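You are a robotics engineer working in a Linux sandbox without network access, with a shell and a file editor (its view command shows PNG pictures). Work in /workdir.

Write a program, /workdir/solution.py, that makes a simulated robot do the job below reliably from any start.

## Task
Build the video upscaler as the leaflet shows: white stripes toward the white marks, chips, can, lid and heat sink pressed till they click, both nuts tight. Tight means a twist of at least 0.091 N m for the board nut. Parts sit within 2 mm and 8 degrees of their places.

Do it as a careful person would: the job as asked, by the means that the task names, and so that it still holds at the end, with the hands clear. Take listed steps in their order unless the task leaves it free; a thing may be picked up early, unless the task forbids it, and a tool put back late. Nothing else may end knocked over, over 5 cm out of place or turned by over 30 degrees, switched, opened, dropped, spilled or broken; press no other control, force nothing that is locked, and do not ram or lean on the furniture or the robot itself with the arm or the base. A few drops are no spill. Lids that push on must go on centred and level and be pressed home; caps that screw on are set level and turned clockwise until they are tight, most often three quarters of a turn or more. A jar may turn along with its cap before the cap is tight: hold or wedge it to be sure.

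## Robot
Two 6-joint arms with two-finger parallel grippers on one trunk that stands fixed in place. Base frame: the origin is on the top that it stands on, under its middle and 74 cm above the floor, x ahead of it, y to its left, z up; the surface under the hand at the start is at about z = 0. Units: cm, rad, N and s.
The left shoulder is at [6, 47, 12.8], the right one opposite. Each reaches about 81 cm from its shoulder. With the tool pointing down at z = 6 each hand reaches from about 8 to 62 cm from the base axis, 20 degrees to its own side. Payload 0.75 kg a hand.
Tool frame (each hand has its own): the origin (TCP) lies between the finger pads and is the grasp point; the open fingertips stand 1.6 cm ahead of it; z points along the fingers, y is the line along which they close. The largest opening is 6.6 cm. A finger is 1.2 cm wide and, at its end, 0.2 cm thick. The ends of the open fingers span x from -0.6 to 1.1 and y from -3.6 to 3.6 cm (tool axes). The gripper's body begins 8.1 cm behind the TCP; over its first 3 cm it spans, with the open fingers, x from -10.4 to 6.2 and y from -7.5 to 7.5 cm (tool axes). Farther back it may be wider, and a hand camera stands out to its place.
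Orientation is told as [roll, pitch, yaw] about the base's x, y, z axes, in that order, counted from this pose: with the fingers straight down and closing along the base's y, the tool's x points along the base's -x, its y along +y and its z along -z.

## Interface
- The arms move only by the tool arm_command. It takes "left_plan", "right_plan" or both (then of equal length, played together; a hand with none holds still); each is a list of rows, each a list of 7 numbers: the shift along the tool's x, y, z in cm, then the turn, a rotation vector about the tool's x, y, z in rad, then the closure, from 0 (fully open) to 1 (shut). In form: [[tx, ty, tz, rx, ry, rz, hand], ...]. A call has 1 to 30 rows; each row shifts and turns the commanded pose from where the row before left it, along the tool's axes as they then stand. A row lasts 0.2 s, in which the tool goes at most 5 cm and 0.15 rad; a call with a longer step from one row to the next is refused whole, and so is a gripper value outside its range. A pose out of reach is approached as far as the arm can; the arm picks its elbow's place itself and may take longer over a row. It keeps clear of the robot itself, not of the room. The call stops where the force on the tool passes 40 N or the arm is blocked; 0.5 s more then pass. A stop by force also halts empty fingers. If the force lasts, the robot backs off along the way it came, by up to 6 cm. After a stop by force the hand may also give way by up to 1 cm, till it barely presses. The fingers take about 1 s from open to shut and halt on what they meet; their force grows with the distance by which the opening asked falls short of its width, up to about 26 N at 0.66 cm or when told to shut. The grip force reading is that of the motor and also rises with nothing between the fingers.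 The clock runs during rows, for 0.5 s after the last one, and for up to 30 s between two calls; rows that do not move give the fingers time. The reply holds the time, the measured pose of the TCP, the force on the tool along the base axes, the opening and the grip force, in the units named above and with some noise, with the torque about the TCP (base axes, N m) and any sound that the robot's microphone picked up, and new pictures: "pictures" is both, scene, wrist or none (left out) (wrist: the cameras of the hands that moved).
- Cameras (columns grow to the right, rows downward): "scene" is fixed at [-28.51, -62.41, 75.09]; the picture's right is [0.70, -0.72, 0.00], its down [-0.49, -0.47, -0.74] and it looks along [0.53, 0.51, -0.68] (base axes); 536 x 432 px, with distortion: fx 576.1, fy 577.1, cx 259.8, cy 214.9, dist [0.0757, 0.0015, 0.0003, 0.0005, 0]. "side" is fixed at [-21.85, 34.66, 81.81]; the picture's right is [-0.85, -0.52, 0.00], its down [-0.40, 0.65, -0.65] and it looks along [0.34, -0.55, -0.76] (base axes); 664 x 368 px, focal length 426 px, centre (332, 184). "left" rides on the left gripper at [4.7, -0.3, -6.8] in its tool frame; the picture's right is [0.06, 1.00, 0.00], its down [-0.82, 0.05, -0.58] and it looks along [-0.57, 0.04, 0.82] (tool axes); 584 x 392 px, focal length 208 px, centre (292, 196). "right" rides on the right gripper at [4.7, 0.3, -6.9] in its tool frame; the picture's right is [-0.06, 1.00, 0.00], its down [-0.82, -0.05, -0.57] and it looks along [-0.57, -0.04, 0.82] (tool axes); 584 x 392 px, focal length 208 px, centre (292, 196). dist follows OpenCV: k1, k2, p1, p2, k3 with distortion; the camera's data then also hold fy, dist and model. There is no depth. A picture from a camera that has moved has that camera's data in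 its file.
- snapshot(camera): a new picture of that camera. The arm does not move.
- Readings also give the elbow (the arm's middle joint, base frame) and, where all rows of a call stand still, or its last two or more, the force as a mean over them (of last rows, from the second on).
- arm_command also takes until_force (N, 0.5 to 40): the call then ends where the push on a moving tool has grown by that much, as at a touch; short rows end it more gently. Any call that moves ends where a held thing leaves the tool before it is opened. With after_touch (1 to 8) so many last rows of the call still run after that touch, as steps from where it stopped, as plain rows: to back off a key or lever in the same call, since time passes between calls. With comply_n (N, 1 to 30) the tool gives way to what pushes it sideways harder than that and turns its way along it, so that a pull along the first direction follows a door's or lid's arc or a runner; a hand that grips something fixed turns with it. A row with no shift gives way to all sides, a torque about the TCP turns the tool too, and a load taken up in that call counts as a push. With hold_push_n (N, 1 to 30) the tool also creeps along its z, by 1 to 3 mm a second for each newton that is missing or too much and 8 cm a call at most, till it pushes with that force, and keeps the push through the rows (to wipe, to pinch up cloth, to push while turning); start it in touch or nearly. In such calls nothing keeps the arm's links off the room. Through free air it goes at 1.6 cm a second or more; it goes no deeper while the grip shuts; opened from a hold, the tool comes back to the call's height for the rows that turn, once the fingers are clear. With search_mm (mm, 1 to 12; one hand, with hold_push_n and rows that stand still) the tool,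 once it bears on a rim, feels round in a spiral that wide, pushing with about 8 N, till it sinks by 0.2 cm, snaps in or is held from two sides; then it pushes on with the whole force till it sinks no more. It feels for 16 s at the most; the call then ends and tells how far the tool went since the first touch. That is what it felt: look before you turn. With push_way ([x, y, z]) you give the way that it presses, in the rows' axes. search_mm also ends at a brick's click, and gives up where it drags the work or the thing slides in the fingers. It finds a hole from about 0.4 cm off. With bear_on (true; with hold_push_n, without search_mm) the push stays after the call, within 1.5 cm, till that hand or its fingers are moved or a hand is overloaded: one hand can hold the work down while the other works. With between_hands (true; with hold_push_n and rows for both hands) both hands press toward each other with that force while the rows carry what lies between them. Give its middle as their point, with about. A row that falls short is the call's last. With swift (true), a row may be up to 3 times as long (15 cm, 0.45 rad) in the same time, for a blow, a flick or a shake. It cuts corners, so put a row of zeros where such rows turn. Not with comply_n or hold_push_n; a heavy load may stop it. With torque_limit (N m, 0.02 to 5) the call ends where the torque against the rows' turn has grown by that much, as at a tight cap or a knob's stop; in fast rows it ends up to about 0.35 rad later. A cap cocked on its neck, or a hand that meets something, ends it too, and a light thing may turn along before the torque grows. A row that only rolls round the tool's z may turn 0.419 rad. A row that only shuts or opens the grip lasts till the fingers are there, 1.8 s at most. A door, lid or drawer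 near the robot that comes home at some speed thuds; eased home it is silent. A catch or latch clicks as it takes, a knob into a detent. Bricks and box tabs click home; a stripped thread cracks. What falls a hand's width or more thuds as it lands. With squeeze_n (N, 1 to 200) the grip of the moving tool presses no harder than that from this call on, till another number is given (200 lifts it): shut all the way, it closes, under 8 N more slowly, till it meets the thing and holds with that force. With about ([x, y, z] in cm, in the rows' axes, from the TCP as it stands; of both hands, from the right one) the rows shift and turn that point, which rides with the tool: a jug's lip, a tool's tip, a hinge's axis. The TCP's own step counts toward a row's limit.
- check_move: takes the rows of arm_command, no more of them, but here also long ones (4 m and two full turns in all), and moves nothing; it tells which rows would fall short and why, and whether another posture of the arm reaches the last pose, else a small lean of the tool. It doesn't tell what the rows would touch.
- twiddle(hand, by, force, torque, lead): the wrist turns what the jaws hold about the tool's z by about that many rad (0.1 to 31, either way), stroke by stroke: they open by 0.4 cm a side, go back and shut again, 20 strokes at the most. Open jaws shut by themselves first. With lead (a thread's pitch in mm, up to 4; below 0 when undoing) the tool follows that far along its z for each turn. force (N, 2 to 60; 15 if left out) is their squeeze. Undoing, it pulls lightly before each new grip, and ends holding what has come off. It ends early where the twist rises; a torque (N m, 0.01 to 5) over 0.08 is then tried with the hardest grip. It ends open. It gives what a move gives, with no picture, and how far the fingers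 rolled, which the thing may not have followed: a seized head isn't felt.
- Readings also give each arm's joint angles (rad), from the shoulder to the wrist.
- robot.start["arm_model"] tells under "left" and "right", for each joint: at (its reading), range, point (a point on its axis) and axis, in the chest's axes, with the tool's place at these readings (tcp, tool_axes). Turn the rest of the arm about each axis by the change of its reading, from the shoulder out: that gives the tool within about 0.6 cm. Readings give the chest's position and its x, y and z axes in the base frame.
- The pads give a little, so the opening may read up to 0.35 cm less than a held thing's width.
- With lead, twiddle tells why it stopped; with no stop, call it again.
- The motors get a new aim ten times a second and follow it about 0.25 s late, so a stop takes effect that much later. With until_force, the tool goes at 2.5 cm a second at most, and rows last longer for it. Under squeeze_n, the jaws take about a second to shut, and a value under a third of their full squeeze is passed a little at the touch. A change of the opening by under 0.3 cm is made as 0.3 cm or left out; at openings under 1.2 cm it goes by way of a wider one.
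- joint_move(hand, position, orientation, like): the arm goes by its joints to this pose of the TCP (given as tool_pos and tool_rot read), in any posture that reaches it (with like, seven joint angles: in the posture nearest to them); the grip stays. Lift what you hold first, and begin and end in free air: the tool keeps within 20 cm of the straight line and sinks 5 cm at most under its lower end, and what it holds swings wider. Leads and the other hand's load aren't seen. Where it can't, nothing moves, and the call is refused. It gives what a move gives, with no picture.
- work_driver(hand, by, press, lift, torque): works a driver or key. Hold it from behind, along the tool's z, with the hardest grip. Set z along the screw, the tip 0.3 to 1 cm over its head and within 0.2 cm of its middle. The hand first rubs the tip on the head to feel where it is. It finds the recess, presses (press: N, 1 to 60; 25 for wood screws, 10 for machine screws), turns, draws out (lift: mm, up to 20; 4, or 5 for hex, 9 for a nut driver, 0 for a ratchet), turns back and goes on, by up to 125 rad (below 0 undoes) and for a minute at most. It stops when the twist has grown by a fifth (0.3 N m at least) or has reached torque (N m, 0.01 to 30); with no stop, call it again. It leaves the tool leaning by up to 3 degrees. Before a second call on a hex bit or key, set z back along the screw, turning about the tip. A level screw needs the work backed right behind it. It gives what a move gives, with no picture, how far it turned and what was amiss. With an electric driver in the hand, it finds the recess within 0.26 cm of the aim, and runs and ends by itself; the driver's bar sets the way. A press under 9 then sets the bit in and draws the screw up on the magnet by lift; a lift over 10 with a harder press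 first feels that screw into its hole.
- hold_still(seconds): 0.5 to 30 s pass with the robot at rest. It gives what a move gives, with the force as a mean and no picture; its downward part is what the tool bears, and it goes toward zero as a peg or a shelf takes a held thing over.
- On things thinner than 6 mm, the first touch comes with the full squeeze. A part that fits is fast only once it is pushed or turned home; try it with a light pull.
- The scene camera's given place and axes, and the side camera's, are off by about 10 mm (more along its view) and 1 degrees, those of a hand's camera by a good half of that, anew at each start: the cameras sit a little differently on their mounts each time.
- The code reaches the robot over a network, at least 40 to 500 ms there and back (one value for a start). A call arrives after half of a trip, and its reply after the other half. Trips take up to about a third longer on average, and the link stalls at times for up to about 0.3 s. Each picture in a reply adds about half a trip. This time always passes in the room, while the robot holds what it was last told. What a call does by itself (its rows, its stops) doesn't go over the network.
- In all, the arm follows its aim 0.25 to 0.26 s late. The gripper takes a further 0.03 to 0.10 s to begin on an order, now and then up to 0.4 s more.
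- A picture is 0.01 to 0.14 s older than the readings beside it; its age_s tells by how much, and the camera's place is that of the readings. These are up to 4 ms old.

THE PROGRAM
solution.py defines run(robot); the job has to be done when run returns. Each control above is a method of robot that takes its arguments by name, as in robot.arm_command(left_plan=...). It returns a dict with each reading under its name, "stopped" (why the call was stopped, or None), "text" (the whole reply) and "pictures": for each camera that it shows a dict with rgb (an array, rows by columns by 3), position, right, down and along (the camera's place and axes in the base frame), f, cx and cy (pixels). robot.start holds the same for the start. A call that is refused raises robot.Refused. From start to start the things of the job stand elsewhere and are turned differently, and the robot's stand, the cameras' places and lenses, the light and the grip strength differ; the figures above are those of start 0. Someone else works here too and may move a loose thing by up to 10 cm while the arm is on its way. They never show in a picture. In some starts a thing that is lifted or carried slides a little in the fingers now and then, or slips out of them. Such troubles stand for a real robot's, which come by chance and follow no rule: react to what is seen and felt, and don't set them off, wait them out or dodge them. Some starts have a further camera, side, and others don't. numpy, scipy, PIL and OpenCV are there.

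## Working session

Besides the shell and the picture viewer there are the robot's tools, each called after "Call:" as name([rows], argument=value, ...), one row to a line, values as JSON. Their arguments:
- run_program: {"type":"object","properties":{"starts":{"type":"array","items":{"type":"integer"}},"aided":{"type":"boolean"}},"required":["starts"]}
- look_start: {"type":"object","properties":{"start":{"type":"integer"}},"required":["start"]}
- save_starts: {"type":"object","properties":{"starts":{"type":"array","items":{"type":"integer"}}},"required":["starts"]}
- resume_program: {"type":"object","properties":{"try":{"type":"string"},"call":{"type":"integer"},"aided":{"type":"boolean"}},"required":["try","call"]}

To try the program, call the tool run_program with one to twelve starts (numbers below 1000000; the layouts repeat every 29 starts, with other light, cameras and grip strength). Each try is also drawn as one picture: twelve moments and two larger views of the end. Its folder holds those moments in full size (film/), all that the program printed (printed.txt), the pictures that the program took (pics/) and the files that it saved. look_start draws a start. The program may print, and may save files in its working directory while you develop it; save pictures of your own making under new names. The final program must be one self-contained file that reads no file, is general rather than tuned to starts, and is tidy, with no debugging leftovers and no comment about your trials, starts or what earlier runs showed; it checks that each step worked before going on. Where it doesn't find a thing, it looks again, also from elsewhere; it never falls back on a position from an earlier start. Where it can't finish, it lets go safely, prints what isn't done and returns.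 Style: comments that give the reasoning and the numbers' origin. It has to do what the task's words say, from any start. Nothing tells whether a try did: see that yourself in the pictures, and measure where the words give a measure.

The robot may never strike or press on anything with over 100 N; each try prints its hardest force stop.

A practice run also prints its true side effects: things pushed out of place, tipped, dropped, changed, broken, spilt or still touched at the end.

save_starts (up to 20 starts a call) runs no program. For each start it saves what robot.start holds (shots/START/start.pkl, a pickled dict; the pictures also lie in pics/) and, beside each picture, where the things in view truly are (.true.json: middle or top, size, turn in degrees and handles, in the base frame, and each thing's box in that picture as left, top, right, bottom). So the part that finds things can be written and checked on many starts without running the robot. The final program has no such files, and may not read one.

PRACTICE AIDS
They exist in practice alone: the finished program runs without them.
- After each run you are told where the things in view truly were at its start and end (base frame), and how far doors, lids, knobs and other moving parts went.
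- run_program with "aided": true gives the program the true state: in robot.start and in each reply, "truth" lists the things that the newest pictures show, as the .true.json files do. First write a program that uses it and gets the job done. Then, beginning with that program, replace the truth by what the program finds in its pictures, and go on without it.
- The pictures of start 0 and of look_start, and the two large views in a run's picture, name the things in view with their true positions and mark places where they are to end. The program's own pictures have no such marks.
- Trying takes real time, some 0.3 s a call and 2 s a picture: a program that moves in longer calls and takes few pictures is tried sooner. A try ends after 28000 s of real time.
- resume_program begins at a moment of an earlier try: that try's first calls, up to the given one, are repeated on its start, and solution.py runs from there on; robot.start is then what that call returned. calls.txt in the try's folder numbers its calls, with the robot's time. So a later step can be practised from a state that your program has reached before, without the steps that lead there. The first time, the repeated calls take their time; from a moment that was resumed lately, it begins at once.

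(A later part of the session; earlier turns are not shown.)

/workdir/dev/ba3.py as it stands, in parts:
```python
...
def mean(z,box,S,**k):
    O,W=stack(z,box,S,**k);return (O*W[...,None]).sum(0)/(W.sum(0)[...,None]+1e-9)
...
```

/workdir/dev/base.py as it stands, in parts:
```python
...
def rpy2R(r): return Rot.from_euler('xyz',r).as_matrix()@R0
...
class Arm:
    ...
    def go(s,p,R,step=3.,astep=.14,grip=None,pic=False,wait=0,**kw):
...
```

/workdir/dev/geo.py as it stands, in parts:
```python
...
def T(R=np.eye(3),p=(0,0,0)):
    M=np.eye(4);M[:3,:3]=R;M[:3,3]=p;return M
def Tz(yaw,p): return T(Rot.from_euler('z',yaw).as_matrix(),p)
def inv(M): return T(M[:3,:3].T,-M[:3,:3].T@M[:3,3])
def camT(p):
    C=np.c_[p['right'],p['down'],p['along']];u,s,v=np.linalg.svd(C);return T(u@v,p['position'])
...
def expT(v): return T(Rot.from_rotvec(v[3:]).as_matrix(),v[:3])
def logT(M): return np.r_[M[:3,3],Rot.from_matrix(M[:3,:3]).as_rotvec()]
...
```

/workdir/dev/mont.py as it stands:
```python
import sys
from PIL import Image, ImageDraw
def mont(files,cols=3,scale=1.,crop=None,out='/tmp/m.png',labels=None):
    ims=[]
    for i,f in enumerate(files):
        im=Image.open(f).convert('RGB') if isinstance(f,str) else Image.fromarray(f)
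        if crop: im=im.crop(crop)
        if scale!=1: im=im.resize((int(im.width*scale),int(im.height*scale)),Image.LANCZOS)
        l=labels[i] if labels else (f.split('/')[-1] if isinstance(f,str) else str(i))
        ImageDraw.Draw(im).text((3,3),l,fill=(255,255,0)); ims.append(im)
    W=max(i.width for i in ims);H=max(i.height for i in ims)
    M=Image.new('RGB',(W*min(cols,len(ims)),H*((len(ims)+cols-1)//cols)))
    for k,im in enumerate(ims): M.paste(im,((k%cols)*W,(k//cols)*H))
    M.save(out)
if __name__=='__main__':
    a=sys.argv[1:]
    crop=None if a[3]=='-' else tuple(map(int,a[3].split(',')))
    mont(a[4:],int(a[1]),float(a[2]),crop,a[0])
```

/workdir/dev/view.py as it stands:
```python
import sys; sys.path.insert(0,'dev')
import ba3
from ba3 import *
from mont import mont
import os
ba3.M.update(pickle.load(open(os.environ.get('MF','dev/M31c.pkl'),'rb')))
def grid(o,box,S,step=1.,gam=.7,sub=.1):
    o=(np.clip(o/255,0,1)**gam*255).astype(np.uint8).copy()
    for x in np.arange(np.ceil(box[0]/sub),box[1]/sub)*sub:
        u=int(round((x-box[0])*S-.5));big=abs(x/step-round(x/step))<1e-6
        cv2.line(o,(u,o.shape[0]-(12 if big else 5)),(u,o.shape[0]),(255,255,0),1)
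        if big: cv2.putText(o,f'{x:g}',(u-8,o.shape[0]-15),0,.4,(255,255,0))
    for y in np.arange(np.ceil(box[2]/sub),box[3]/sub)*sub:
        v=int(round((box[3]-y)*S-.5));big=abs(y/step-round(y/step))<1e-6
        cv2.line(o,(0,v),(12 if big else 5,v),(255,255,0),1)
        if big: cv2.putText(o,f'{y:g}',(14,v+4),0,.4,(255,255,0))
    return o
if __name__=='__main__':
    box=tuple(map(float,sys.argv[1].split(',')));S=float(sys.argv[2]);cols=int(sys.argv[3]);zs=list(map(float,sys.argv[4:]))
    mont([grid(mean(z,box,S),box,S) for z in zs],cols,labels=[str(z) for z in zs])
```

View /tmp/m2.png

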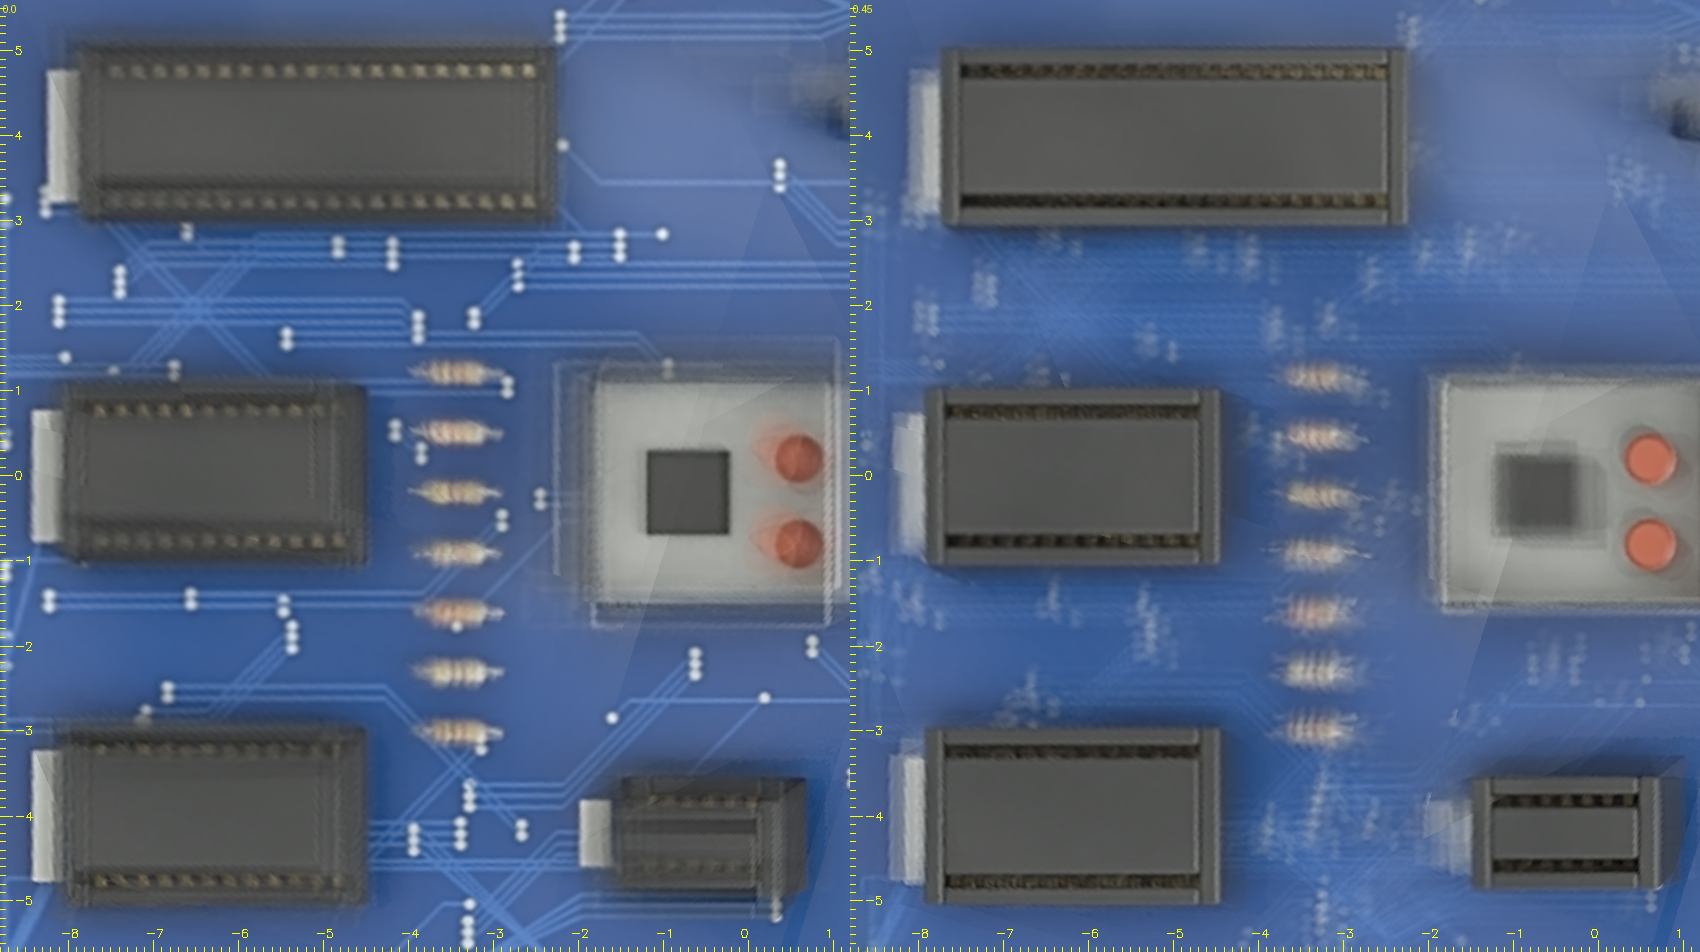

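View /tmp/m.png

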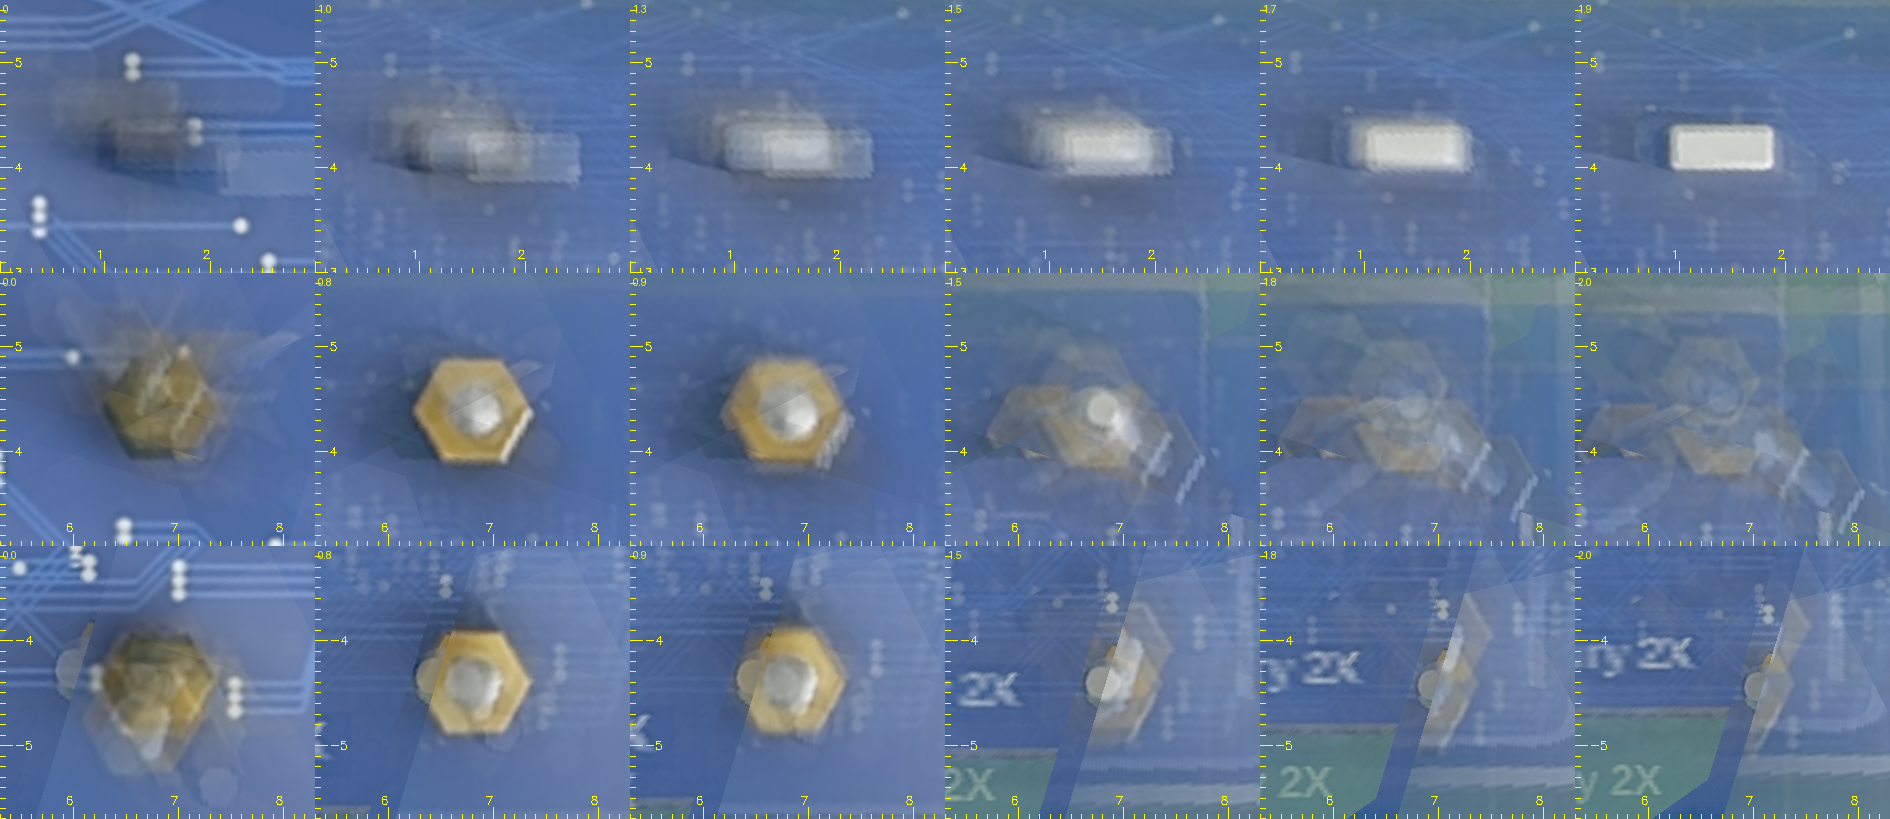

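```bash
cd /workdir; cat > dev/kin.py <<'EOF'
import numpy as np
from scipy.spatial.transform import Rotation as Rot
IDX=[0,1,3,4,5,6]
class Kin:
    def __init__(s,start,side='right'):
        m=start['arm_model'][side];s.at=np.array(m['at'])[IDX];s.pt=np.array(m['point'])[IDX]+start['chest position'];s.ax=np.array(m['axis'])[IDX]
        s.ax/=np.linalg.norm(s.ax,axis=1)[:,None]
        s.T=np.eye(4);s.T[:3,:3]=Rot.from_matrix(np.array(m['tool_axes']).T).as_matrix();s.T[:3,3]=np.array(m['tcp'])+start['chest position']
    def fk(s,q,jac=False):
        M=np.eye(4);A=[];P=[]
        for i in range(6):
            A.append(M[:3,:3]@s.ax[i]);P.append(M[:3,:3]@s.pt[i]+M[:3,3])
            R=Rot.from_rotvec(s.ax[i]*(q[i]-s.at[i])).as_matrix();E=np.eye(4);E[:3,:3]=R;E[:3,3]=s.pt[i]-R@s.pt[i];M=M@E
        M=M@s.T
        if not jac: return M
        A=np.array(A);return M,np.r_[np.cross(A,M[:3,3]-np.array(P)).T,A.T]
    def ik(s,M,q):
        q=np.array(q,float)
        for _ in range(20):
            N,J=s.fk(q,True);e=np.r_[M[:3,3]-N[:3,3],Rot.from_matrix(M[:3,:3]@N[:3,:3].T).as_rotvec()]
            d=np.linalg.solve(J,e);q+=d*min(1,.4/(abs(d).max()+1e-12))
            if abs(d).max()<1e-7: break
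        return q
EOF
cat > /tmp/t.py <<'EOF'
import sys; sys.path.insert(0,'dev')
from geo import *; from base import *; from kin import *
np.set_printoptions(precision=3,suppress=True,linewidth=160)
L=pickle.load(open('runs/005_start31/log.pkl','rb'));st=pickle.load(open('shots/31/start.pkl','rb'))
K=Kin(st);M=pickle.load(open('dev/M31c.pkl','rb'))
Q=np.array([np.array(l[2]['right_joint angles'])[IDX] for l in L])
QC=np.array([K.ik(T(l[1],l[0]),q) for l,q in zip(L,Q)])
E=[logT(inv(K.fk(q))@T(rpy2R(l[2]['right_tool_rot']),l[2]['right_tool_pos'])) for l,q in zip(L,Q)]
print('fk vs reading',np.mean(E,0),np.std(E,0))
E=[logT(inv(K.fk(q))@camT(l[2]['pictures']['right'])) for l,q in zip(L,Q)]
print('fk vs cam',np.mean(E,0),np.std(E,0))
E=[logT(inv(T(rpy2R(l[2]['right_tool_rot']),l[2]['right_tool_pos']))@camT(l[2]['pictures']['right'])) for l,q in zip(L,Q)]
print('reading vs cam',np.mean(E,0),np.std(E,0));X0=expT(np.mean(E,0))
for i in range(52,72): print(i,(Q[i]-QC[i])*1000,np.round((Q[i]-Q[i-1])*1000))
ks=sorted(M);B=Tz(np.radians(-75),[18.4,-.2,1.4])
S=np.sign(Q-np.roll(Q,1,0))
def res(x,mode):
    o=[]
    for k in ks:
        q=Q[k]+x[:6]
        if mode>0: q=q+x[12:18]*S[k]
        if mode>1:
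            N,J=K.fk(Q[k],True);q=q+x[18:24]*J[2]/50
        C=K.fk(q)@X0@expT(x[6:12]);e=logT(M[k]@inv(B@expT(x[24:30]))@C);o.append(e*[1,1,1,10,10,10])
    return np.r_[np.ravel(o),x[:24]*.05,x[24:]*[3,3,1,100,100,10]]
for mode in (0,1,2):
    r=least_squares(res,np.zeros(30),args=(mode,));print(mode,r.x.reshape(5,6),r.fun[:-30].reshape(-1,6).std(0))
EOF
python3 /tmp/t.py
```

```text
fk vs reading [ 0.004  0.007 -0.005 -0.     0.    -0.   ] [0.028 0.031 0.03  0.001 0.001 0.001]
fk vs cam [ 4.655  0.27  -6.874 -0.468 -0.498  1.576] [0.052 0.062 0.03  0.001 0.001 0.001]
reading vs cam [ 4.651  0.264 -6.868 -0.468 -0.498  1.576] [0.056 0.074 0.024 0.001 0.001 0.001]
52 [ -6.559  11.603   0.376 -23.297   1.915  13.207] [ 305.  -48.   38. -276.  -33.  527.]
53 [ -3.51    8.311   1.954 -18.647  -6.06    3.802] [-211. -146.  103.  180.   57. -356.]
54 [ 1.793 -1.007 11.873 -9.836 -3.217  4.376] [   0.  204. -529. -218.  740.  169.]
55 [ 1.983 -0.907 14.073 -9.859 -1.52   1.619] [   14.   731. -1003.     0.   276.    11.]
56 [ 2.972  1.103 13.931 -9.85   3.613  3.596] [ -8. 102. -32.   0. -63.  -7.]
57 [ 2.362  2.72  14.548 -9.845 -1.62   0.998] [  -9.  300. -368.    0.   65.  -11.]
58 [  0.243  35.103   2.343 -11.913   1.188  -4.125] [ 85. -32. 108.  -2. -53.  82.]
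59 [  1.892  30.869   0.951 -11.892   1.816   2.5  ] [ -17. -211.  370.    0. -164.  -12.]
60 [ -3.239   1.647  12.666 -11.818  -1.659   3.357] [-100.   18.  -71.    0.   32.  -94.]
61 [  0.673  25.035   3.979 -11.776   0.65    3.226] [ -35. -173.  326.    0. -136.  -39.]
62 [ -2.322  23.493   4.895 -11.861   1.253  -0.742] [103. -46.  73.   0. -27. 102.]
63 [  1.296   0.835  16.524 -14.442  -5.639  -1.412] [ -59.  137. -424.   -2.  269.  722.]
64 [  4.339   0.105  19.146 -14.432  -7.536   3.603] [  -9.  293. -356.    0.   63.   -7.]
65 [  3.552  32.01    6.276 -14.494  -0.536  -2.152] [ 86. -39. 119.   0. -54.  81.]
66 [  2.673  33.285   0.156 -14.491   0.299   4.04 ] [ -23. -199.  352.    0. -157.  -16.]
67 [ -1.035   0.867  11.459 -14.418  -1.622   5.298] [-98.  21. -82.   0.  38. -93.]
68 [  1.544  28.826   3.047 -14.4    -0.184   6.921] [ -41. -165.  320.    0. -134.  -42.]
69 [ -0.387  26.446   1.159 -14.485   3.122   2.034] [103. -53.  80.   0. -28. 100.]
70 [  4.256  -1.3    16.662 -14.829  -4.179   5.219] [ -35.   94. -356.    0.  242.  749.]
71 [  3.057   3.564   8.213 -14.822  -1.606   5.995] [ -16.  267. -300.    0.   32.  -14.]
0 [[ 0.027 -0.001  0.002 -0.024 -0.038 -0.122]
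 [-0.057 -0.419 -1.221 -0.004 -0.069  0.097]
 [-0.    -0.     0.     0.    -0.     0.   ]
 [-0.     0.    -0.     0.    -0.     0.   ]
 [-0.037  0.027 -0.029 -0.001 -0.     0.02 ]] [0.036 0.042 0.031 0.015 0.01  0.011]
1 [[ 0.027 -0.001  0.003 -0.024 -0.038 -0.122]
 [-0.057 -0.425 -1.212 -0.004 -0.068  0.097]
 [ 0.    -0.    -0.    -0.001  0.    -0.   ]
 [-0.    -0.     0.     0.    -0.    -0.   ]
 [-0.032  0.024 -0.041 -0.001  0.     0.02 ]] [0.034 0.042 0.029 0.016 0.01  0.012]
2 [[ 0.027 -0.008  0.006 -0.024 -0.038 -0.122]
 [-0.057 -0.409 -1.235 -0.004 -0.068  0.097]
 [ 0.    -0.    -0.    -0.001  0.    -0.   ]
 [ 0.    -0.006  0.005 -0.007  0.007  0.008]
 [-0.02   0.016  0.012 -0.    -0.     0.019]] [0.034 0.036 0.031 0.014 0.011 0.013]
```

```bash
cd /workdir; cat > dev/e3.py <<'EOF'
def run(robot):
    a=Arm(robot,'right');K=Kin(robot.start)
    R=rpy2R([0,0,np.pi/2]);p=np.array([18,4,10.])
    a.go([18,-20,15],R);r=a.go(p+[0,-1,2],R);r=a.go(p,R)
    q=np.array(r['right_joint angles'])[IDX]
    M=np.eye(4);M[:3,:3]=R;M[:3,3]=p;qc=K.ik(M,q)
    out=[]
    def goq(qc,tag,**k):
        M=K.fk(qc);r=a.go(M[:3,3],M[:3,:3],**k);out.append((tag,qc.copy(),M,{k:v for k,v in r.items() if k!='text'}))
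    goq(qc,'s')
    for _ in range(4):
        r=robot.hold_still(seconds=2);out.append(('hold',qc.copy(),K.fk(qc),r))
    for j,(st,n) in enumerate([(.002,8),(.005,12),(.004,10),(.005,10),(.004,8),(.004,8)]):
        for sg,m in ((1,n),(-1,2*n),(1,n)):
            for _ in range(m):
                qc[j]+=sg*st;goq(qc,f'j{j}')
    pickle.dump((out,robot.start),open('log.pkl','wb'))
EOF
cat dev/base.py dev/kin.py dev/e3.py > solution.py
```

```text
(no output)
```

Call:
run_program(starts=[31,3])

```text
start 31: the program ran to its end; ended at 210 s after 232 calls; force stops 0; side effects: none; picture: runs/006_start31/film.png
truly, at the start (base frame, cm): upscaler board middle [18.4, -0.2, 1.7], turned -75.0 degrees; output board middle [10.6, -31.2, 1.1], turned -90.0 degrees; long scaler chip middle [19.6, -20.0, 1.2], turned -90.0 degrees; frame store chip middle [15.0, -19.0, 1.2], turned -90.0 degrees; frame store chip middle [10.4, -19.0, 1.2], turned -90.0 degrees; clock can middle [6.0, -18.8, 1.3], turned -90.0 degrees; shield lid middle [6.8, -24.8, 0.8], turned -90.0 degrees; heat sink middle [12.4, -24.8, 1.5], turned -90.0 degrees; board nut middle [19.8, -27.0, 1.0], turned -90.0 degrees; board nut middle [19.8, -32.2, 1.0], turned -90.0 degrees; chip tray middle [13.0, -25.0, 0.7], turned -90.0 degrees; leaflet middle [39.7, -2.8, 13.3], turned -90.0 degrees
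truly, at the end (base frame, cm): upscaler board middle [18.4, -0.2, 1.7], turned -75.0 degrees; output board middle [10.6, -31.2, 1.1], turned -90.0 degrees; long scaler chip middle [19.6, -20.0, 1.2], turned -90.0 degrees; frame store chip middle [15.0, -19.0, 1.2], turned -90.0 degrees; frame store chip middle [10.4, -19.0, 1.2], turned -90.0 degrees; clock can middle [6.0, -18.8, 1.3], turned -90.0 degrees; shield lid middle [6.8, -24.8, 0.8], turned -90.0 degrees; heat sink middle [12.4, -24.8, 1.5], turned -90.0 degrees; board nut middle [19.8, -27.0, 1.0], turned -90.0 degrees; board nut middle [19.8, -32.2, 1.0], turned -90.0 degrees; leaflet middle [39.7, -2.8, 13.3], turned -90.0 degrees; chip tray middle [13.0, -25.0, 0.7], turned -90.0 degrees

start 3: the program ran to its end; ended at 213 s after 232 calls; force stops 0; side effects: none; picture: runs/006_start3/film.png
truly, at the start (base frame, cm): upscaler board middle [18.8, 2.0, 1.7], turned -87.0 degrees; output board middle [12.8, -31.6, 1.1], turned -89.0 degrees; long scaler chip middle [21.6, -20.2, 1.2], turned -89.0 degrees; frame store chip middle [17.0, -19.3, 1.2], turned -89.0 degrees; frame store chip middle [12.4, -19.4, 1.2], turned -89.0 degrees; clock can middle [8.0, -19.2, 1.3], turned -89.0 degrees; shield lid middle [8.9, -25.2, 0.8], turned -89.0 degrees; heat sink middle [14.5, -25.1, 1.5], turned -89.0 degrees; board nut middle [21.9, -27.2, 1.0], turned -89.0 degrees; board nut middle [22.0, -32.4, 1.0], turned -89.0 degrees; chip tray middle [15.1, -25.3, 0.7], turned -89.0 degrees; leaflet middle [41.7, -1.9, 13.3], turned -91.0 degrees
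truly, at the end (base frame, cm): upscaler board middle [18.8, 2.0, 1.7], turned -87.0 degrees; output board middle [12.8, -31.6, 1.1], turned -89.0 degrees; long scaler chip middle [21.6, -20.2, 1.2], turned -89.0 degrees; frame store chip middle [17.0, -19.3, 1.2], turned -89.0 degrees; frame store chip middle [12.4, -19.4, 1.2], turned -89.0 degrees; clock can middle [8.0, -19.2, 1.3], turned -89.0 degrees; shield lid middle [8.9, -25.2, 0.8], turned -89.0 degrees; heat sink middle [14.5, -25.1, 1.5], turned -89.0 degrees; board nut middle [21.9, -27.2, 1.0], turned -89.0 degrees; board nut middle [22.0, -32.4, 1.0], turned -89.0 degrees; leaflet middle [41.7, -1.9, 13.3], turned -91.0 degrees; chip tray middle [15.1, -25.3, 0.7], turned -89.0 degrees
```

```bash
cd /workdir; ls runs; cat > /tmp/t.py <<'EOF'
import sys,glob; sys.path.insert(0,'dev')
from geo import *; from base import *; from kin import *
np.set_printoptions(precision=1,suppress=True,linewidth=250)
for f in sorted(glob.glob('runs/00[67]*/log.pkl')):
    out,st=pickle.load(open(f,'rb'));K=Kin(st);print(f)
    D={}
    for tag,qc,M,r in out:
        q=K.ik(T(rpy2R(r['right_tool_rot']),r['right_tool_pos']),qc)
        D.setdefault(tag,[]).append(np.r_[(q-qc)*1000,(q-out[0][1])*1000,r['time_s']])
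    print(np.array(D['s']+D['hold']))
    for j in range(6):
        d=np.array(D[f'j{j}']);print(j,'err',' '.join('%.0f'%v if j else '%.1f'%v for v in d[:,j]));print('  pos',' '.join('%.0f'%v if j else '%.1f'%v for v in d[:,6+j]));print('   others range',np.ptp(d[:,:6],axis=0))
EOF
python3 /tmp/t.py
```

```text
003_start1
004_start3
005_start31
006_start3
006_start31
runs/006_start3/log.pkl
[[ -3.    1.9  10.5 -11.3   4.4  -3.9  -3.    1.9  10.5 -11.3   4.4  -3.9   7. ]
 [ -2.3   2.8   8.6 -13.    4.   -2.   -2.3   2.8   8.6 -13.    4.   -2.    9.6]
 [ -1.8   3.6   7.9 -12.5   2.   -1.6  -1.8   3.6   7.9 -12.5   2.   -1.6  12.3]
 [ -1.7   4.8   5.7 -12.5   2.9  -1.5  -1.7   4.8   5.7 -12.5   2.9  -1.5  15. ]
 [ -2.    5.9   4.2 -12.5   3.4  -1.8  -2.    5.9   4.2 -12.5   3.4  -1.8  17.6]]
0 err -1.5 -3.2 -3.1 -2.6 -3.2 -3.0 -1.8 -1.8 1.0 2.8 4.2 2.9 2.5 2.2 3.9 4.0 3.5 3.2 3.8 5.2 5.8 6.1 6.8 7.6 5.4 3.3 2.0 -0.6 -1.3 -0.3 -2.3 -1.5
  pos 0.5 0.8 2.9 5.4 6.8 9.0 12.2 14.2 15.0 14.8 14.2 10.9 8.5 6.2 5.9 4.0 1.5 -0.8 -2.2 -2.8 -4.2 -5.9 -7.2 -8.4 -8.6 -8.7 -8.0 -8.6 -7.3 -4.3 -4.3 -1.5
   others range [10.8  5.6  8.3  3.  11.8  8.3]
1 err 6 4 4 3 2 1 9 4 6 5 5 6 11 17 21 27 31 34 37 37 33 38 37 37 37 34 39 35 39 34 38 36 33 35 33 32 26 20 15 11 6 0 1 4 9 4 4 4
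  pos 11 14 19 23 27 31 44 44 51 55 60 66 66 67 66 67 66 64 62 57 48 48 42 37 32 24 24 15 14 4 3 -4 -12 -15 -22 -28 -29 -30 -30 -29 -29 -30 -24 -16 -6 -6 -1 4
   others range [ 2.8 38.4 14.   3.5 15.5  7.1]
2 err -3 -4 -7 -13 -9 -13 -6 -9 -10 -10 -5 -2 -2 -1 4 2 3 -3 -1 -0 2 -0 3 5 -2 -4 -0 -1 -2 -1 -4 -7 -7 -13 -12 -9 -11 -8 -11 -14
  pos 1 4 5 3 11 11 22 23 26 30 31 30 26 23 24 18 15 5 3 -0 -2 -8 -9 -11 -22 -28 -28 -33 -38 -41 -40 -39 -35 -37 -32 -25 -23 -16 -15 -14
   others range [ 1.  12.  18.5  3.1 15.2  1.2]
3 err -19 -17 -22 -14 -19 -19 -16 -14 -20 -12 -9 -6 -14 -8 -3 -13 -8 -9 -11 -7 -9 -11 -10 -7 -8 -3 -10 -10 -5 -7 -13 -12 -15 -20 -13 -18 -10 -15 -20 -13
  pos -14 -7 -7 6 6 11 19 26 25 38 36 34 21 22 22 7 7 1 -6 -7 -14 -21 -25 -27 -33 -33 -45 -50 -50 -57 -58 -52 -50 -50 -38 -38 -25 -25 -25 -13
   others range [ 2.   3.3  6.5 18.5 11.2  7. ]
4 err 1 -3 5 1 -2 3 -1 7 1 6 -2 1 6 11 13 8 7 10 12 18 16 11 12 14 11 4 -1 10 7 2 7 2
  pos 5 5 17 17 18 27 27 39 29 30 18 17 18 19 17 8 3 2 0 2 -4 -13 -16 -18 -17 -20 -21 -6 -5 -6 3 2
   others range [ 1.4  3.1 10.1  5.9 20.4  3. ]
5 err -2 -2 -3 -8 -4 -1 -5 -2 2 1 5 10 6 7 3 7 3 7 2 6 5 4 8 6 2 -2 -1 -5 -3 -2 -7 -11
  pos 2 6 9 8 16 23 23 30 30 25 25 26 18 15 7 7 -1 -1 -10 -10 -15 -20 -20 -26 -26 -26 -21 -21 -15 -10 -11 -11
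   others range [ 1.3  2.7  8.5  4.  13.9 20.5]
runs/006_start31/log.pkl
[[ -1.4   3.8   4.9 -13.2   7.7  -0.1  -1.4   3.8   4.9 -13.2   7.7  -0.1   7.2]
 [ -1.2   5.5   1.9 -13.2   9.    0.   -1.2   5.5   1.9 -13.2   9.    0.    9.8]
 [ -1.3   6.1   1.5 -12.    8.1  -0.2  -1.3   6.1   1.5 -12.    8.1  -0.2  12.4]
 [ -1.2   7.3  -0.7 -12.    9.   -1.1  -1.2   7.3  -0.7 -12.    9.   -1.1  15.1]
 [ -1.1   8.2  -1.9 -12.    9.4  -1.   -1.1   8.2  -1.9 -12.    9.4  -1.   17.7]]
0 err -3.3 -3.5 -1.3 -2.8 -4.9 -3.9 -5.6 -4.1 -2.0 0.0 2.8 3.7 3.1 3.8 2.7 3.7 3.4 4.3 4.2 3.0 4.3 6.9 1.6 2.6 0.6 -1.4 -3.2 -2.2 -1.0 -1.0 -3.0 -3.0
  pos -1.3 0.5 4.7 5.2 5.1 8.1 8.4 11.9 12.0 12.0 12.8 11.7 9.1 7.8 4.7 3.7 1.4 0.3 -1.8 -5.0 -5.7 -5.1 -12.4 -13.4 -13.4 -13.4 -13.2 -10.2 -7.0 -5.0 -5.0 -3.0
   others range [12.5  6.6  8.7  5.6 12.1  8. ]
1 err 10 5 6 7 7 5 6 6 12 7 11 8 14 20 24 27 33 39 42 45 44 44 45 42 45 42 39 42 42 37 40 38 39 40 38 39 32 27 23 18 11 8 8 9 8 9 9 8
  pos 15 15 21 27 32 35 41 46 57 57 66 68 69 70 69 67 68 69 67 65 59 54 50 42 40 32 24 22 17 7 5 -2 -6 -10 -17 -21 -23 -23 -22 -22 -24 -22 -17 -11 -7 -1 4 8
   others range [ 2.4 40.5 16.3  5.2 18.4  9.3]
2 err -10 -13 -7 -7 -8 -9 -12 -11 -10 -10 -5 1 -8 -8 -11 -9 -9 -12 -10 -10 -15 -9 -11 -11 -11 -7 -5 -3 -7 -9 -19 -18 -19 -15 -16 -14 -17 -16 -14 -16
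  pos -6 -5 5 9 12 15 16 21 26 30 31 33 20 16 9 7 3 -4 -6 -10 -19 -17 -23 -27 -31 -31 -33 -35 -43 -49 -55 -50 -47 -39 -36 -30 -29 -24 -18 -16
   others range [ 1.4  9.2 19.6  6.3 18.2  2.7]
3 err -17 -16 -18 -18 -12 -17 -19 -13 -18 -14 -9 -11 -9 -9 -8 -11 -10 -12 -9 -15 -10 -13 -8 -13 -8 -13 -8 -13 -8 -12 -17 -22 -17 -22 -15 -20 -14 -19 -14 -19
  pos -12 -6 -3 2 13 13 16 27 27 36 36 29 26 21 17 9 5 -2 -4 -15 -15 -23 -23 -33 -33 -43 -43 -53 -53 -62 -62 -62 -52 -52 -40 -40 -29 -29 -19 -19
   others range [ 1.3  3.3 12.8 14.5 10.7  4.2]
4 err 3 3 -1 4 -0 6 2 -3 4 5 14 2 8 17 1 5 15 16 5 9 13 17 19 17 11 2 5 1 0 12 9 6
  pos 7 11 11 20 20 30 30 29 32 29 34 18 20 25 5 5 11 8 -7 -7 -7 -7 -9 -15 -17 -22 -15 -15 -12 4 5 6
   others range [ 1.1  4.  16.9  7.7 21.5  4. ]
5 err -3 -1 -5 -5 -5 -4 -4 -4 0 4 1 5 5 7 6 5 7 6 3 7 3 7 6 3 -1 3 -1 -5 -2 -1 -5 -4
  pos 1 7 7 11 15 20 24 28 28 28 21 21 17 15 10 5 3 -2 -9 -9 -17 -17 -22 -29 -29 -21 -21 -21 -14 -9 -9 -4
   others range [ 0.6  2.   4.6  1.2  3.4 12. ]
```

```bash
cd /workdir; cat > /tmp/t.py <<'EOF'
import sys,glob; sys.path.insert(0,'dev')
from geo import *; from base import *; from kin import *
np.set_printoptions(precision=1,suppress=True,linewidth=250)
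out,st=pickle.load(open('runs/006_start31/log.pkl','rb'));K=Kin(st)
for tag,qc,M,r in out[:62]:
    N=T(rpy2R(r['right_tool_rot']),r['right_tool_pos']);q=np.array(r['right_joint angles'])[IDX]
    print(tag,(qc-out[0][1])*1000,(q-out[0][1])*1000,(M[:3,3]-[18,4,10])*10,(N[:3,3]-[18,4,10])*10,r['right_ft_force'])
EOF
python3 /tmp/t.py
```

```text
s [0. 0. 0. 0. 0. 0.] [ -0.9   6.2   0.8 -11.9   9.7  -0.3] [-0. -0. -0.] [ 2.6 -3.5 -3.4] [-0.3, -5.9, -0.8]
hold [0. 0. 0. 0. 0. 0.] [ -0.9   7.2  -0.2 -11.9   9.7  -0.3] [-0. -0. -0.] [ 2.6 -3.1 -3.4] [-0.9, -6.2, -0.6]
hold [0. 0. 0. 0. 0. 0.] [ -0.9   7.2  -0.2 -13.9   9.7  -0.3] [-0. -0. -0.] [ 2.5 -2.8 -3.6] [-1.1, -4.7, -0.2]
hold [0. 0. 0. 0. 0. 0.] [ -0.9   7.2  -2.2 -13.9   7.7  -0.3] [-0. -0. -0.] [ 2.5 -2.5 -3.6] [-0.9, -4.3, -0.6]
hold [0. 0. 0. 0. 0. 0.] [ -0.9   9.2  -2.2 -13.9   7.7  -0.3] [-0. -0. -0.] [ 2.5 -2.3 -3.7] [-0.8, -3.5, -1.0]
j0 [2. 0. 0. 0. 0. 0.] [ -0.9   9.2  -2.2 -13.9   7.7  -0.3] [-1.   0.2 -0. ] [ 2.7 -1.9 -3.8] [-0.6, -2.6, -0.7]
j0 [4. 0. 0. 0. 0. 0.] [  0.1   9.2  -4.2 -13.9   7.7   1.7] [-2.   0.5 -0. ] [ 1.7 -1.9 -3.7] [-0.8, -2.9, 0.5]
j0 [6. 0. 0. 0. 0. 0.] [  4.1   9.2  -2.2 -13.9   7.7   6.7] [-3.1  0.7 -0. ] [ 0.  -1.3 -3.9] [-1.0, -3.1, -0.4]
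j0 [8. 0. 0. 0. 0. 0.] [  4.1   9.2  -2.2 -13.9   2.7   4.7] [-4.1  0.9 -0. ] [-0.1 -0.2 -4. ] [0.1, 0.1, 1.7]
j0 [10.  0.  0.  0.  0.  0.] [  4.1   9.2  -2.2 -13.9   0.7   4.7] [-5.1  1.2 -0. ] [-0.1  0.  -4.1] [0.0, 1.0, 1.3]
j0 [12.  0.  0.  0.  0.  0.] [  7.1   9.2  -2.2 -13.9   0.7   4.7] [-6.1  1.4 -0. ] [-1.8  0.3 -4.2] [0.7, 0.2, 1.3]
j0 [14.  0.  0.  0.  0.  0.] [  9.1   9.2  -2.2 -13.9   7.7   1.7] [-7.2  1.6 -0. ] [-2.3 -0.9 -4.3] [-1.2, -6.3, -0.4]
j0 [16.  0.  0.  0.  0.  0.] [ 13.1   9.2  -2.2 -13.9   7.7   1.7] [-8.2  1.9 -0. ] [-3.9 -0.6 -4.2] [-1.5, -7.0, -1.2]
j0 [14.  0.  0.  0.  0.  0.] [ 13.1  11.2  -4.2 -13.9   9.7   1.7] [-7.2  1.6 -0. ] [-3.9 -0.5 -4.2] [-2.0, -7.5, -0.8]
j0 [12.  0.  0.  0.  0.  0.] [ 13.1  11.2  -4.2 -13.9   9.7   1.7] [-6.1  1.4 -0. ] [-3.9 -0.4 -4.2] [-0.2, -3.7, 0.3]
j0 [10.  0.  0.  0.  0.  0.] [ 13.1  11.2  -4.2 -13.9   6.7  -0.3] [-5.1  1.2 -0. ] [-3.9  0.1 -4.4] [0.7, 1.4, 0.7]
j0 [8. 0. 0. 0. 0. 0.] [ 11.1  11.2  -4.2 -13.9   4.7   1.7] [-4.1  0.9 -0. ] [-3.5  0.6 -4.5] [0.9, 0.7, -0.2]
j0 [6. 0. 0. 0. 0. 0.] [  9.1  11.2  -4.2 -13.9   4.7   1.7] [-3.1  0.7 -0. ] [-2.2  0.2 -4.5] [-0.3, -1.0, 1.1]
j0 [4. 0. 0. 0. 0. 0.] [  7.1  11.2  -4.2 -13.9   4.7   1.7] [-2.   0.5 -0. ] [-1.5  0.1 -4.8] [0.4, 3.0, 0.3]
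j0 [2. 0. 0. 0. 0. 0.] [  4.1  11.2  -4.2 -13.9   2.7  -0.3] [-1.   0.2 -0. ] [ 0.1 -0.2 -4.8] [-0.4, -1.8, 0.6]
j0 [0. 0. 0. 0. 0. 0.] [  4.1  11.2  -4.2 -13.9   2.7  -2.3] [-0. -0. -0.] [ 0.6 -0.3 -4.9] [-0.1, 2.6, 1.2]
j0 [-2.  0.  0.  0.  0.  0.] [  0.1  14.2  -9.2 -13.9  11.7  -0.3] [ 1.  -0.2 -0. ] [ 1.7 -1.  -4.5] [-1.0, -2.7, 0.3]
j0 [-4.  0.  0.  0.  0.  0.] [  0.1  14.2  -9.2 -13.9   4.7  -0.3] [ 2.  -0.5 -0. ] [ 2.4 -0.1 -4.8] [0.9, 3.8, 1.0]
j0 [-6.  0.  0.  0.  0.  0.] [ -0.9  14.2  -7.2 -13.9   2.7  -0.3] [ 3.1 -0.7 -0. ] [ 3.5 -0.5 -5.5] [0.8, 2.6, 1.9]
j0 [-8.  0.  0.  0.  0.  0.] [ -4.9  14.2  -7.2 -13.9   2.7  -2.3] [ 4.1 -1.  -0. ] [ 5.1 -1.1 -5.5] [0.0, 0.5, 0.9]
j0 [-10.   0.   0.   0.   0.   0.] [ -6.9  14.2  -6.2 -15.9   2.7   1.7] [ 5.1 -1.2 -0. ] [ 5.9 -1.3 -5.7] [-0.6, -1.7, 0.5]
j0 [-12.   0.   0.   0.   0.   0.] [ -6.9  14.2  -7.2 -16.9   2.7   2.7] [ 6.1 -1.5 -0. ] [ 6.  -1.3 -5.8] [-1.0, -1.2, -0.5]
j0 [-14.   0.   0.   0.   0.   0.] [-11.9  14.2  -7.2 -11.9   4.7   2.7] [ 7.1 -1.7 -0. ] [ 8.7 -1.9 -5.7] [-1.0, -2.9, 0.0]
j0 [-16.   0.   0.   0.   0.   0.] [-13.9  16.2  -7.2 -11.9   4.7   1.7] [ 8.1 -2.  -0. ] [ 9.2 -1.9 -5.8] [-0.3, -1.9, -0.9]
j0 [-14.   0.   0.   0.   0.   0.] [-13.9  16.2  -7.2 -11.9   6.7   1.7] [ 7.1 -1.7 -0. ] [ 9.2 -2.1 -5.8] [-0.6, -4.8, 0.1]
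j0 [-12.   0.   0.   0.   0.   0.] [-13.9  16.2  -7.2 -11.9   6.7   1.7] [ 6.1 -1.5 -0. ] [ 9.2 -2.1 -5.7] [-0.7, -2.4, -0.2]
j0 [-10.   0.   0.   0.   0.   0.] [-13.9  16.2  -7.2 -11.9   6.7   1.7] [ 5.1 -1.2 -0. ] [ 9.1 -2.1 -5.7] [-1.0, -3.2, -1.0]
j0 [-8.  0.  0.  0.  0.  0.] [ -9.9  16.2  -7.2 -13.9   6.7   4.7] [ 4.1 -1.  -0. ] [ 7.8 -2.  -5.7] [-0.8, -5.1, -0.3]
j0 [-6.  0.  0.  0.  0.  0.] [ -7.9  16.2  -7.2 -15.9   7.7   4.7] [ 3.1 -0.7 -0. ] [ 6.7 -1.8 -5.6] [-1.8, -3.9, 0.0]
j0 [-4.  0.  0.  0.  0.  0.] [ -6.9  16.2  -7.2 -15.9   7.7   2.7] [ 2.  -0.5 -0. ] [ 5.7 -1.6 -5.7] [0.2, 0.2, 0.2]
j0 [-2.  0.  0.  0.  0.  0.] [ -4.9  16.2  -7.2 -15.9   7.7   2.7] [ 1.  -0.2 -0. ] [ 5.5 -1.5 -5.8] [-0.5, -2.4, -0.2]
j0 [0. 0. 0. 0. 0. 0.] [ -2.9  16.2  -7.2 -15.9   6.7   4.7] [-0. -0. -0.] [ 4.5 -1.3 -6. ] [1.3, 2.6, 1.2]
j1 [0. 5. 0. 0. 0. 0.] [ -2.9  16.2  -4.2 -15.9   7.7   2.7] [-0.  -0.1 -2.6] [ 4.1 -2.4 -6.9] [-1.1, -6.7, -2.4]
j1 [ 0. 10.  0.  0.  0.  0.] [ -0.9  16.2  -4.2 -15.9   6.7   4.7] [-0.1 -0.3 -5.2] [ 3.6 -1.9 -7.2] [-0.7, -2.4, 1.2]
j1 [ 0. 15.  0.  0.  0.  0.] [ -0.9  21.2  -4.2 -15.9   4.7   4.7] [-0.1 -0.5 -7.9] [  3.6  -1.5 -10. ] [-0.6, -2.7, 1.1]
j1 [ 0. 20.  0.  0.  0.  0.] [ -0.9  26.2  -4.2 -15.9   4.7   4.7] [ -0.2  -0.6 -10.5] [  3.7  -1.5 -12.8] [-1.3, -3.1, 0.9]
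j1 [ 0. 25.  0.  0.  0.  0.] [ -0.9  32.2  -4.2 -15.9   4.7   4.7] [ -0.2  -0.8 -13.1] [  3.7  -1.9 -15.1] [-0.8, -2.9, 2.0]
j1 [ 0. 30.  0.  0.  0.  0.] [ -0.9  35.2  -4.2 -15.9   4.7   4.7] [ -0.2  -1.  -15.7] [  3.6  -2.1 -17.3] [-0.4, -3.6, 1.0]
j1 [ 0. 35.  0.  0.  0.  0.] [ -0.9  40.2  -4.2 -15.9   4.7   4.7] [ -0.3  -1.3 -18.3] [  3.3  -2.4 -19.9] [-0.1, -3.8, 0.5]
j1 [ 0. 40.  0.  0.  0.  0.] [ -0.9  47.2  -4.2 -15.9   4.7   4.7] [ -0.4  -1.5 -20.9] [  3.2  -2.7 -23.1] [-0.7, -4.5, 0.3]
j1 [ 0. 45.  0.  0.  0.  0.] [ -0.9  58.2 -11.2 -15.9   9.7   4.7] [ -0.4  -1.7 -23.5] [  3.1  -2.9 -27.3] [-1.2, -7.5, -0.8]
j1 [ 0. 50.  0.  0.  0.  0.] [ -0.9  58.2 -11.2 -15.9   7.7   4.7] [ -0.5  -2.  -26.1] [  3.5  -2.4 -27.5] [-1.5, -2.1, 1.2]
j1 [ 0. 55.  0.  0.  0.  0.] [ -0.9  67.2 -11.2 -13.9   9.7   4.7] [ -0.5  -2.3 -28.8] [  2.5  -2.8 -31.7] [-1.2, -6.0, 0.3]
j1 [ 0. 60.  0.  0.  0.  0.] [ -0.9  67.2 -11.2 -11.9   7.7   4.7] [ -0.6  -2.6 -31.4] [  2.5  -2.5 -32.1] [0.7, -1.1, 1.3]
j1 [ 0. 55.  0.  0.  0.  0.] [ -0.9  68.2 -11.2 -11.9   9.7   4.7] [ -0.5  -2.3 -28.8] [  2.4  -2.9 -32.8] [-1.1, -6.1, -1.0]
j1 [ 0. 50.  0.  0.  0.  0.] [ -0.9  68.2 -13.2 -11.9  11.7   4.7] [ -0.5  -2.  -26.1] [  2.3  -3.  -32.7] [-0.4, -1.2, -0.2]
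j1 [ 0. 45.  0.  0.  0.  0.] [ -0.9  68.2 -14.2 -11.9  14.7   4.7] [ -0.4  -1.7 -23.5] [  2.3  -3.1 -31.8] [-0.5, -5.2, -0.9]
j1 [ 0. 40.  0.  0.  0.  0.] [ -0.9  68.2 -16.2 -11.9   9.7   4.7] [ -0.4  -1.5 -20.9] [  2.5  -2.2 -31.8] [0.6, 5.4, -0.3]
j1 [ 0. 35.  0.  0.  0.  0.] [ -0.9  68.2 -16.2 -11.9  13.7   4.7] [ -0.3  -1.3 -18.3] [  2.4  -2.9 -31.6] [0.8, -1.4, -1.1]
j1 [ 0. 30.  0.  0.  0.  0.] [ -0.9  68.2 -16.2 -15.9  13.7   4.7] [ -0.2  -1.  -15.7] [  2.9  -2.6 -31.3] [1.7, 7.3, -0.4]
j1 [ 0. 25.  0.  0.  0.  0.] [ -0.9  68.2 -16.2 -15.9  11.7   4.7] [ -0.2  -0.8 -13.1] [  2.9  -2.2 -30.8] [2.2, 6.4, -2.3]
j1 [ 0. 20.  0.  0.  0.  0.] [ -0.9  65.2 -16.2 -15.9  11.7   4.7] [ -0.2  -0.6 -10.5] [  3.2  -2.3 -29.4] [0.9, 3.7, -0.9]
j1 [ 0. 15.  0.  0.  0.  0.] [ -0.9  60.2 -16.2 -13.9  11.7   4.7] [-0.1 -0.5 -7.9] [  3.2  -2.  -26.8] [1.1, 4.5, -1.6]
j1 [ 0. 10.  0.  0.  0.  0.] [ -0.9  56.2 -16.2 -13.9  11.7   4.7] [-0.1 -0.3 -5.2] [  3.2  -2.  -24.3] [1.3, 4.3, -1.8]
j1 [0. 5. 0. 0. 0. 0.] [ -0.9  51.2 -16.2 -13.9  11.7   4.7] [-0.  -0.1 -2.6] [  3.1  -1.5 -22.2] [1.5, 4.7, -1.8]
j1 [0. 0. 0. 0. 0. 0.] [ -0.9  42.2 -16.2 -13.9  11.7   4.7] [-0. -0. -0.] [  3.3  -1.  -17.4] [2.3, 8.9, -0.6]
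j1 [ 0. -5.  0.  0.  0.  0.] [ -0.9  39.2 -14.2 -13.9  11.7   4.7] [0.  0.1 2.6] [  3.3  -0.6 -16. ] [1.4, 5.6, -1.9]
```

```bash
cd /workdir; cat > dev/tray1.py <<'EOF'
import sys; sys.path.insert(0,'dev')
from geo import *; from base import *; from kin import *
np.set_printoptions(precision=3,suppress=True,linewidth=160)
L=pickle.load(open('runs/005_start31/log.pkl','rb'));st=pickle.load(open('shots/31/start.pkl','rb'))
ims=[l[2]['pictures']['right']['rgb'] for l in L]
K=Kin(st);M=pickle.load(open('dev/M31c.pkl','rb'))
Q=np.array([np.array(l[2]['right_joint angles'])[IDX] for l in L])
RD=[T(rpy2R(l[2]['right_tool_rot']),l[2]['right_tool_pos']) for l in L]
Q=np.array([K.ik(r,q) for r,q in zip(RD,Q)])
X0=expT(np.array([ 4.651,0.264,-6.868,-0.468,-0.498,1.576]))
ks=sorted(M);B=Tz(np.radians(-75),[18.4,-.2,1.4])
def cam(x,k): return K.fk(Q[k]+x[:6])@X0@expT(x[6:12])
def res(x):
    o=[logT(M[k]@inv(B@expT(x[12:18]))@cam(x,k))*[1,1,1,10,10,10] for k in ks]
    return np.r_[np.ravel(o),x[:12]*.05,x[12:]*[3,3,1,100,100,10]]
r=least_squares(res,np.zeros(18));print(r.x.reshape(3,6),r.fun[:-18].reshape(-1,6).std(0))
TR=Tz(np.radians(-90),[13,-25,0])
MT={k:inv(cam(r.x,k))@TR for k in range(55)}
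pickle.dump(MT,open('dev/MT0.pkl','wb'))
EOF
python3 dev/tray1.py; sed -i 's|^ba3.M.update.*|ba3.M.clear();ba3.M.update(pickle.load(open(os.environ.get("MF","dev/M31c.pkl"),"rb")))|' dev/view.py;  MF=dev/MT0.pkl python3 dev/view.py -12,12,-11.5,11.5 38 2 0.4 1.2 1.55 1.9
```

```text
[[ 0.027 -0.     0.001 -0.024 -0.038 -0.123]
 [-0.058 -0.422 -1.229 -0.004 -0.069  0.098]
 [-0.035  0.025 -0.025 -0.001 -0.     0.02 ]] [0.025 0.031 0.019 0.013 0.009 0.009]
```

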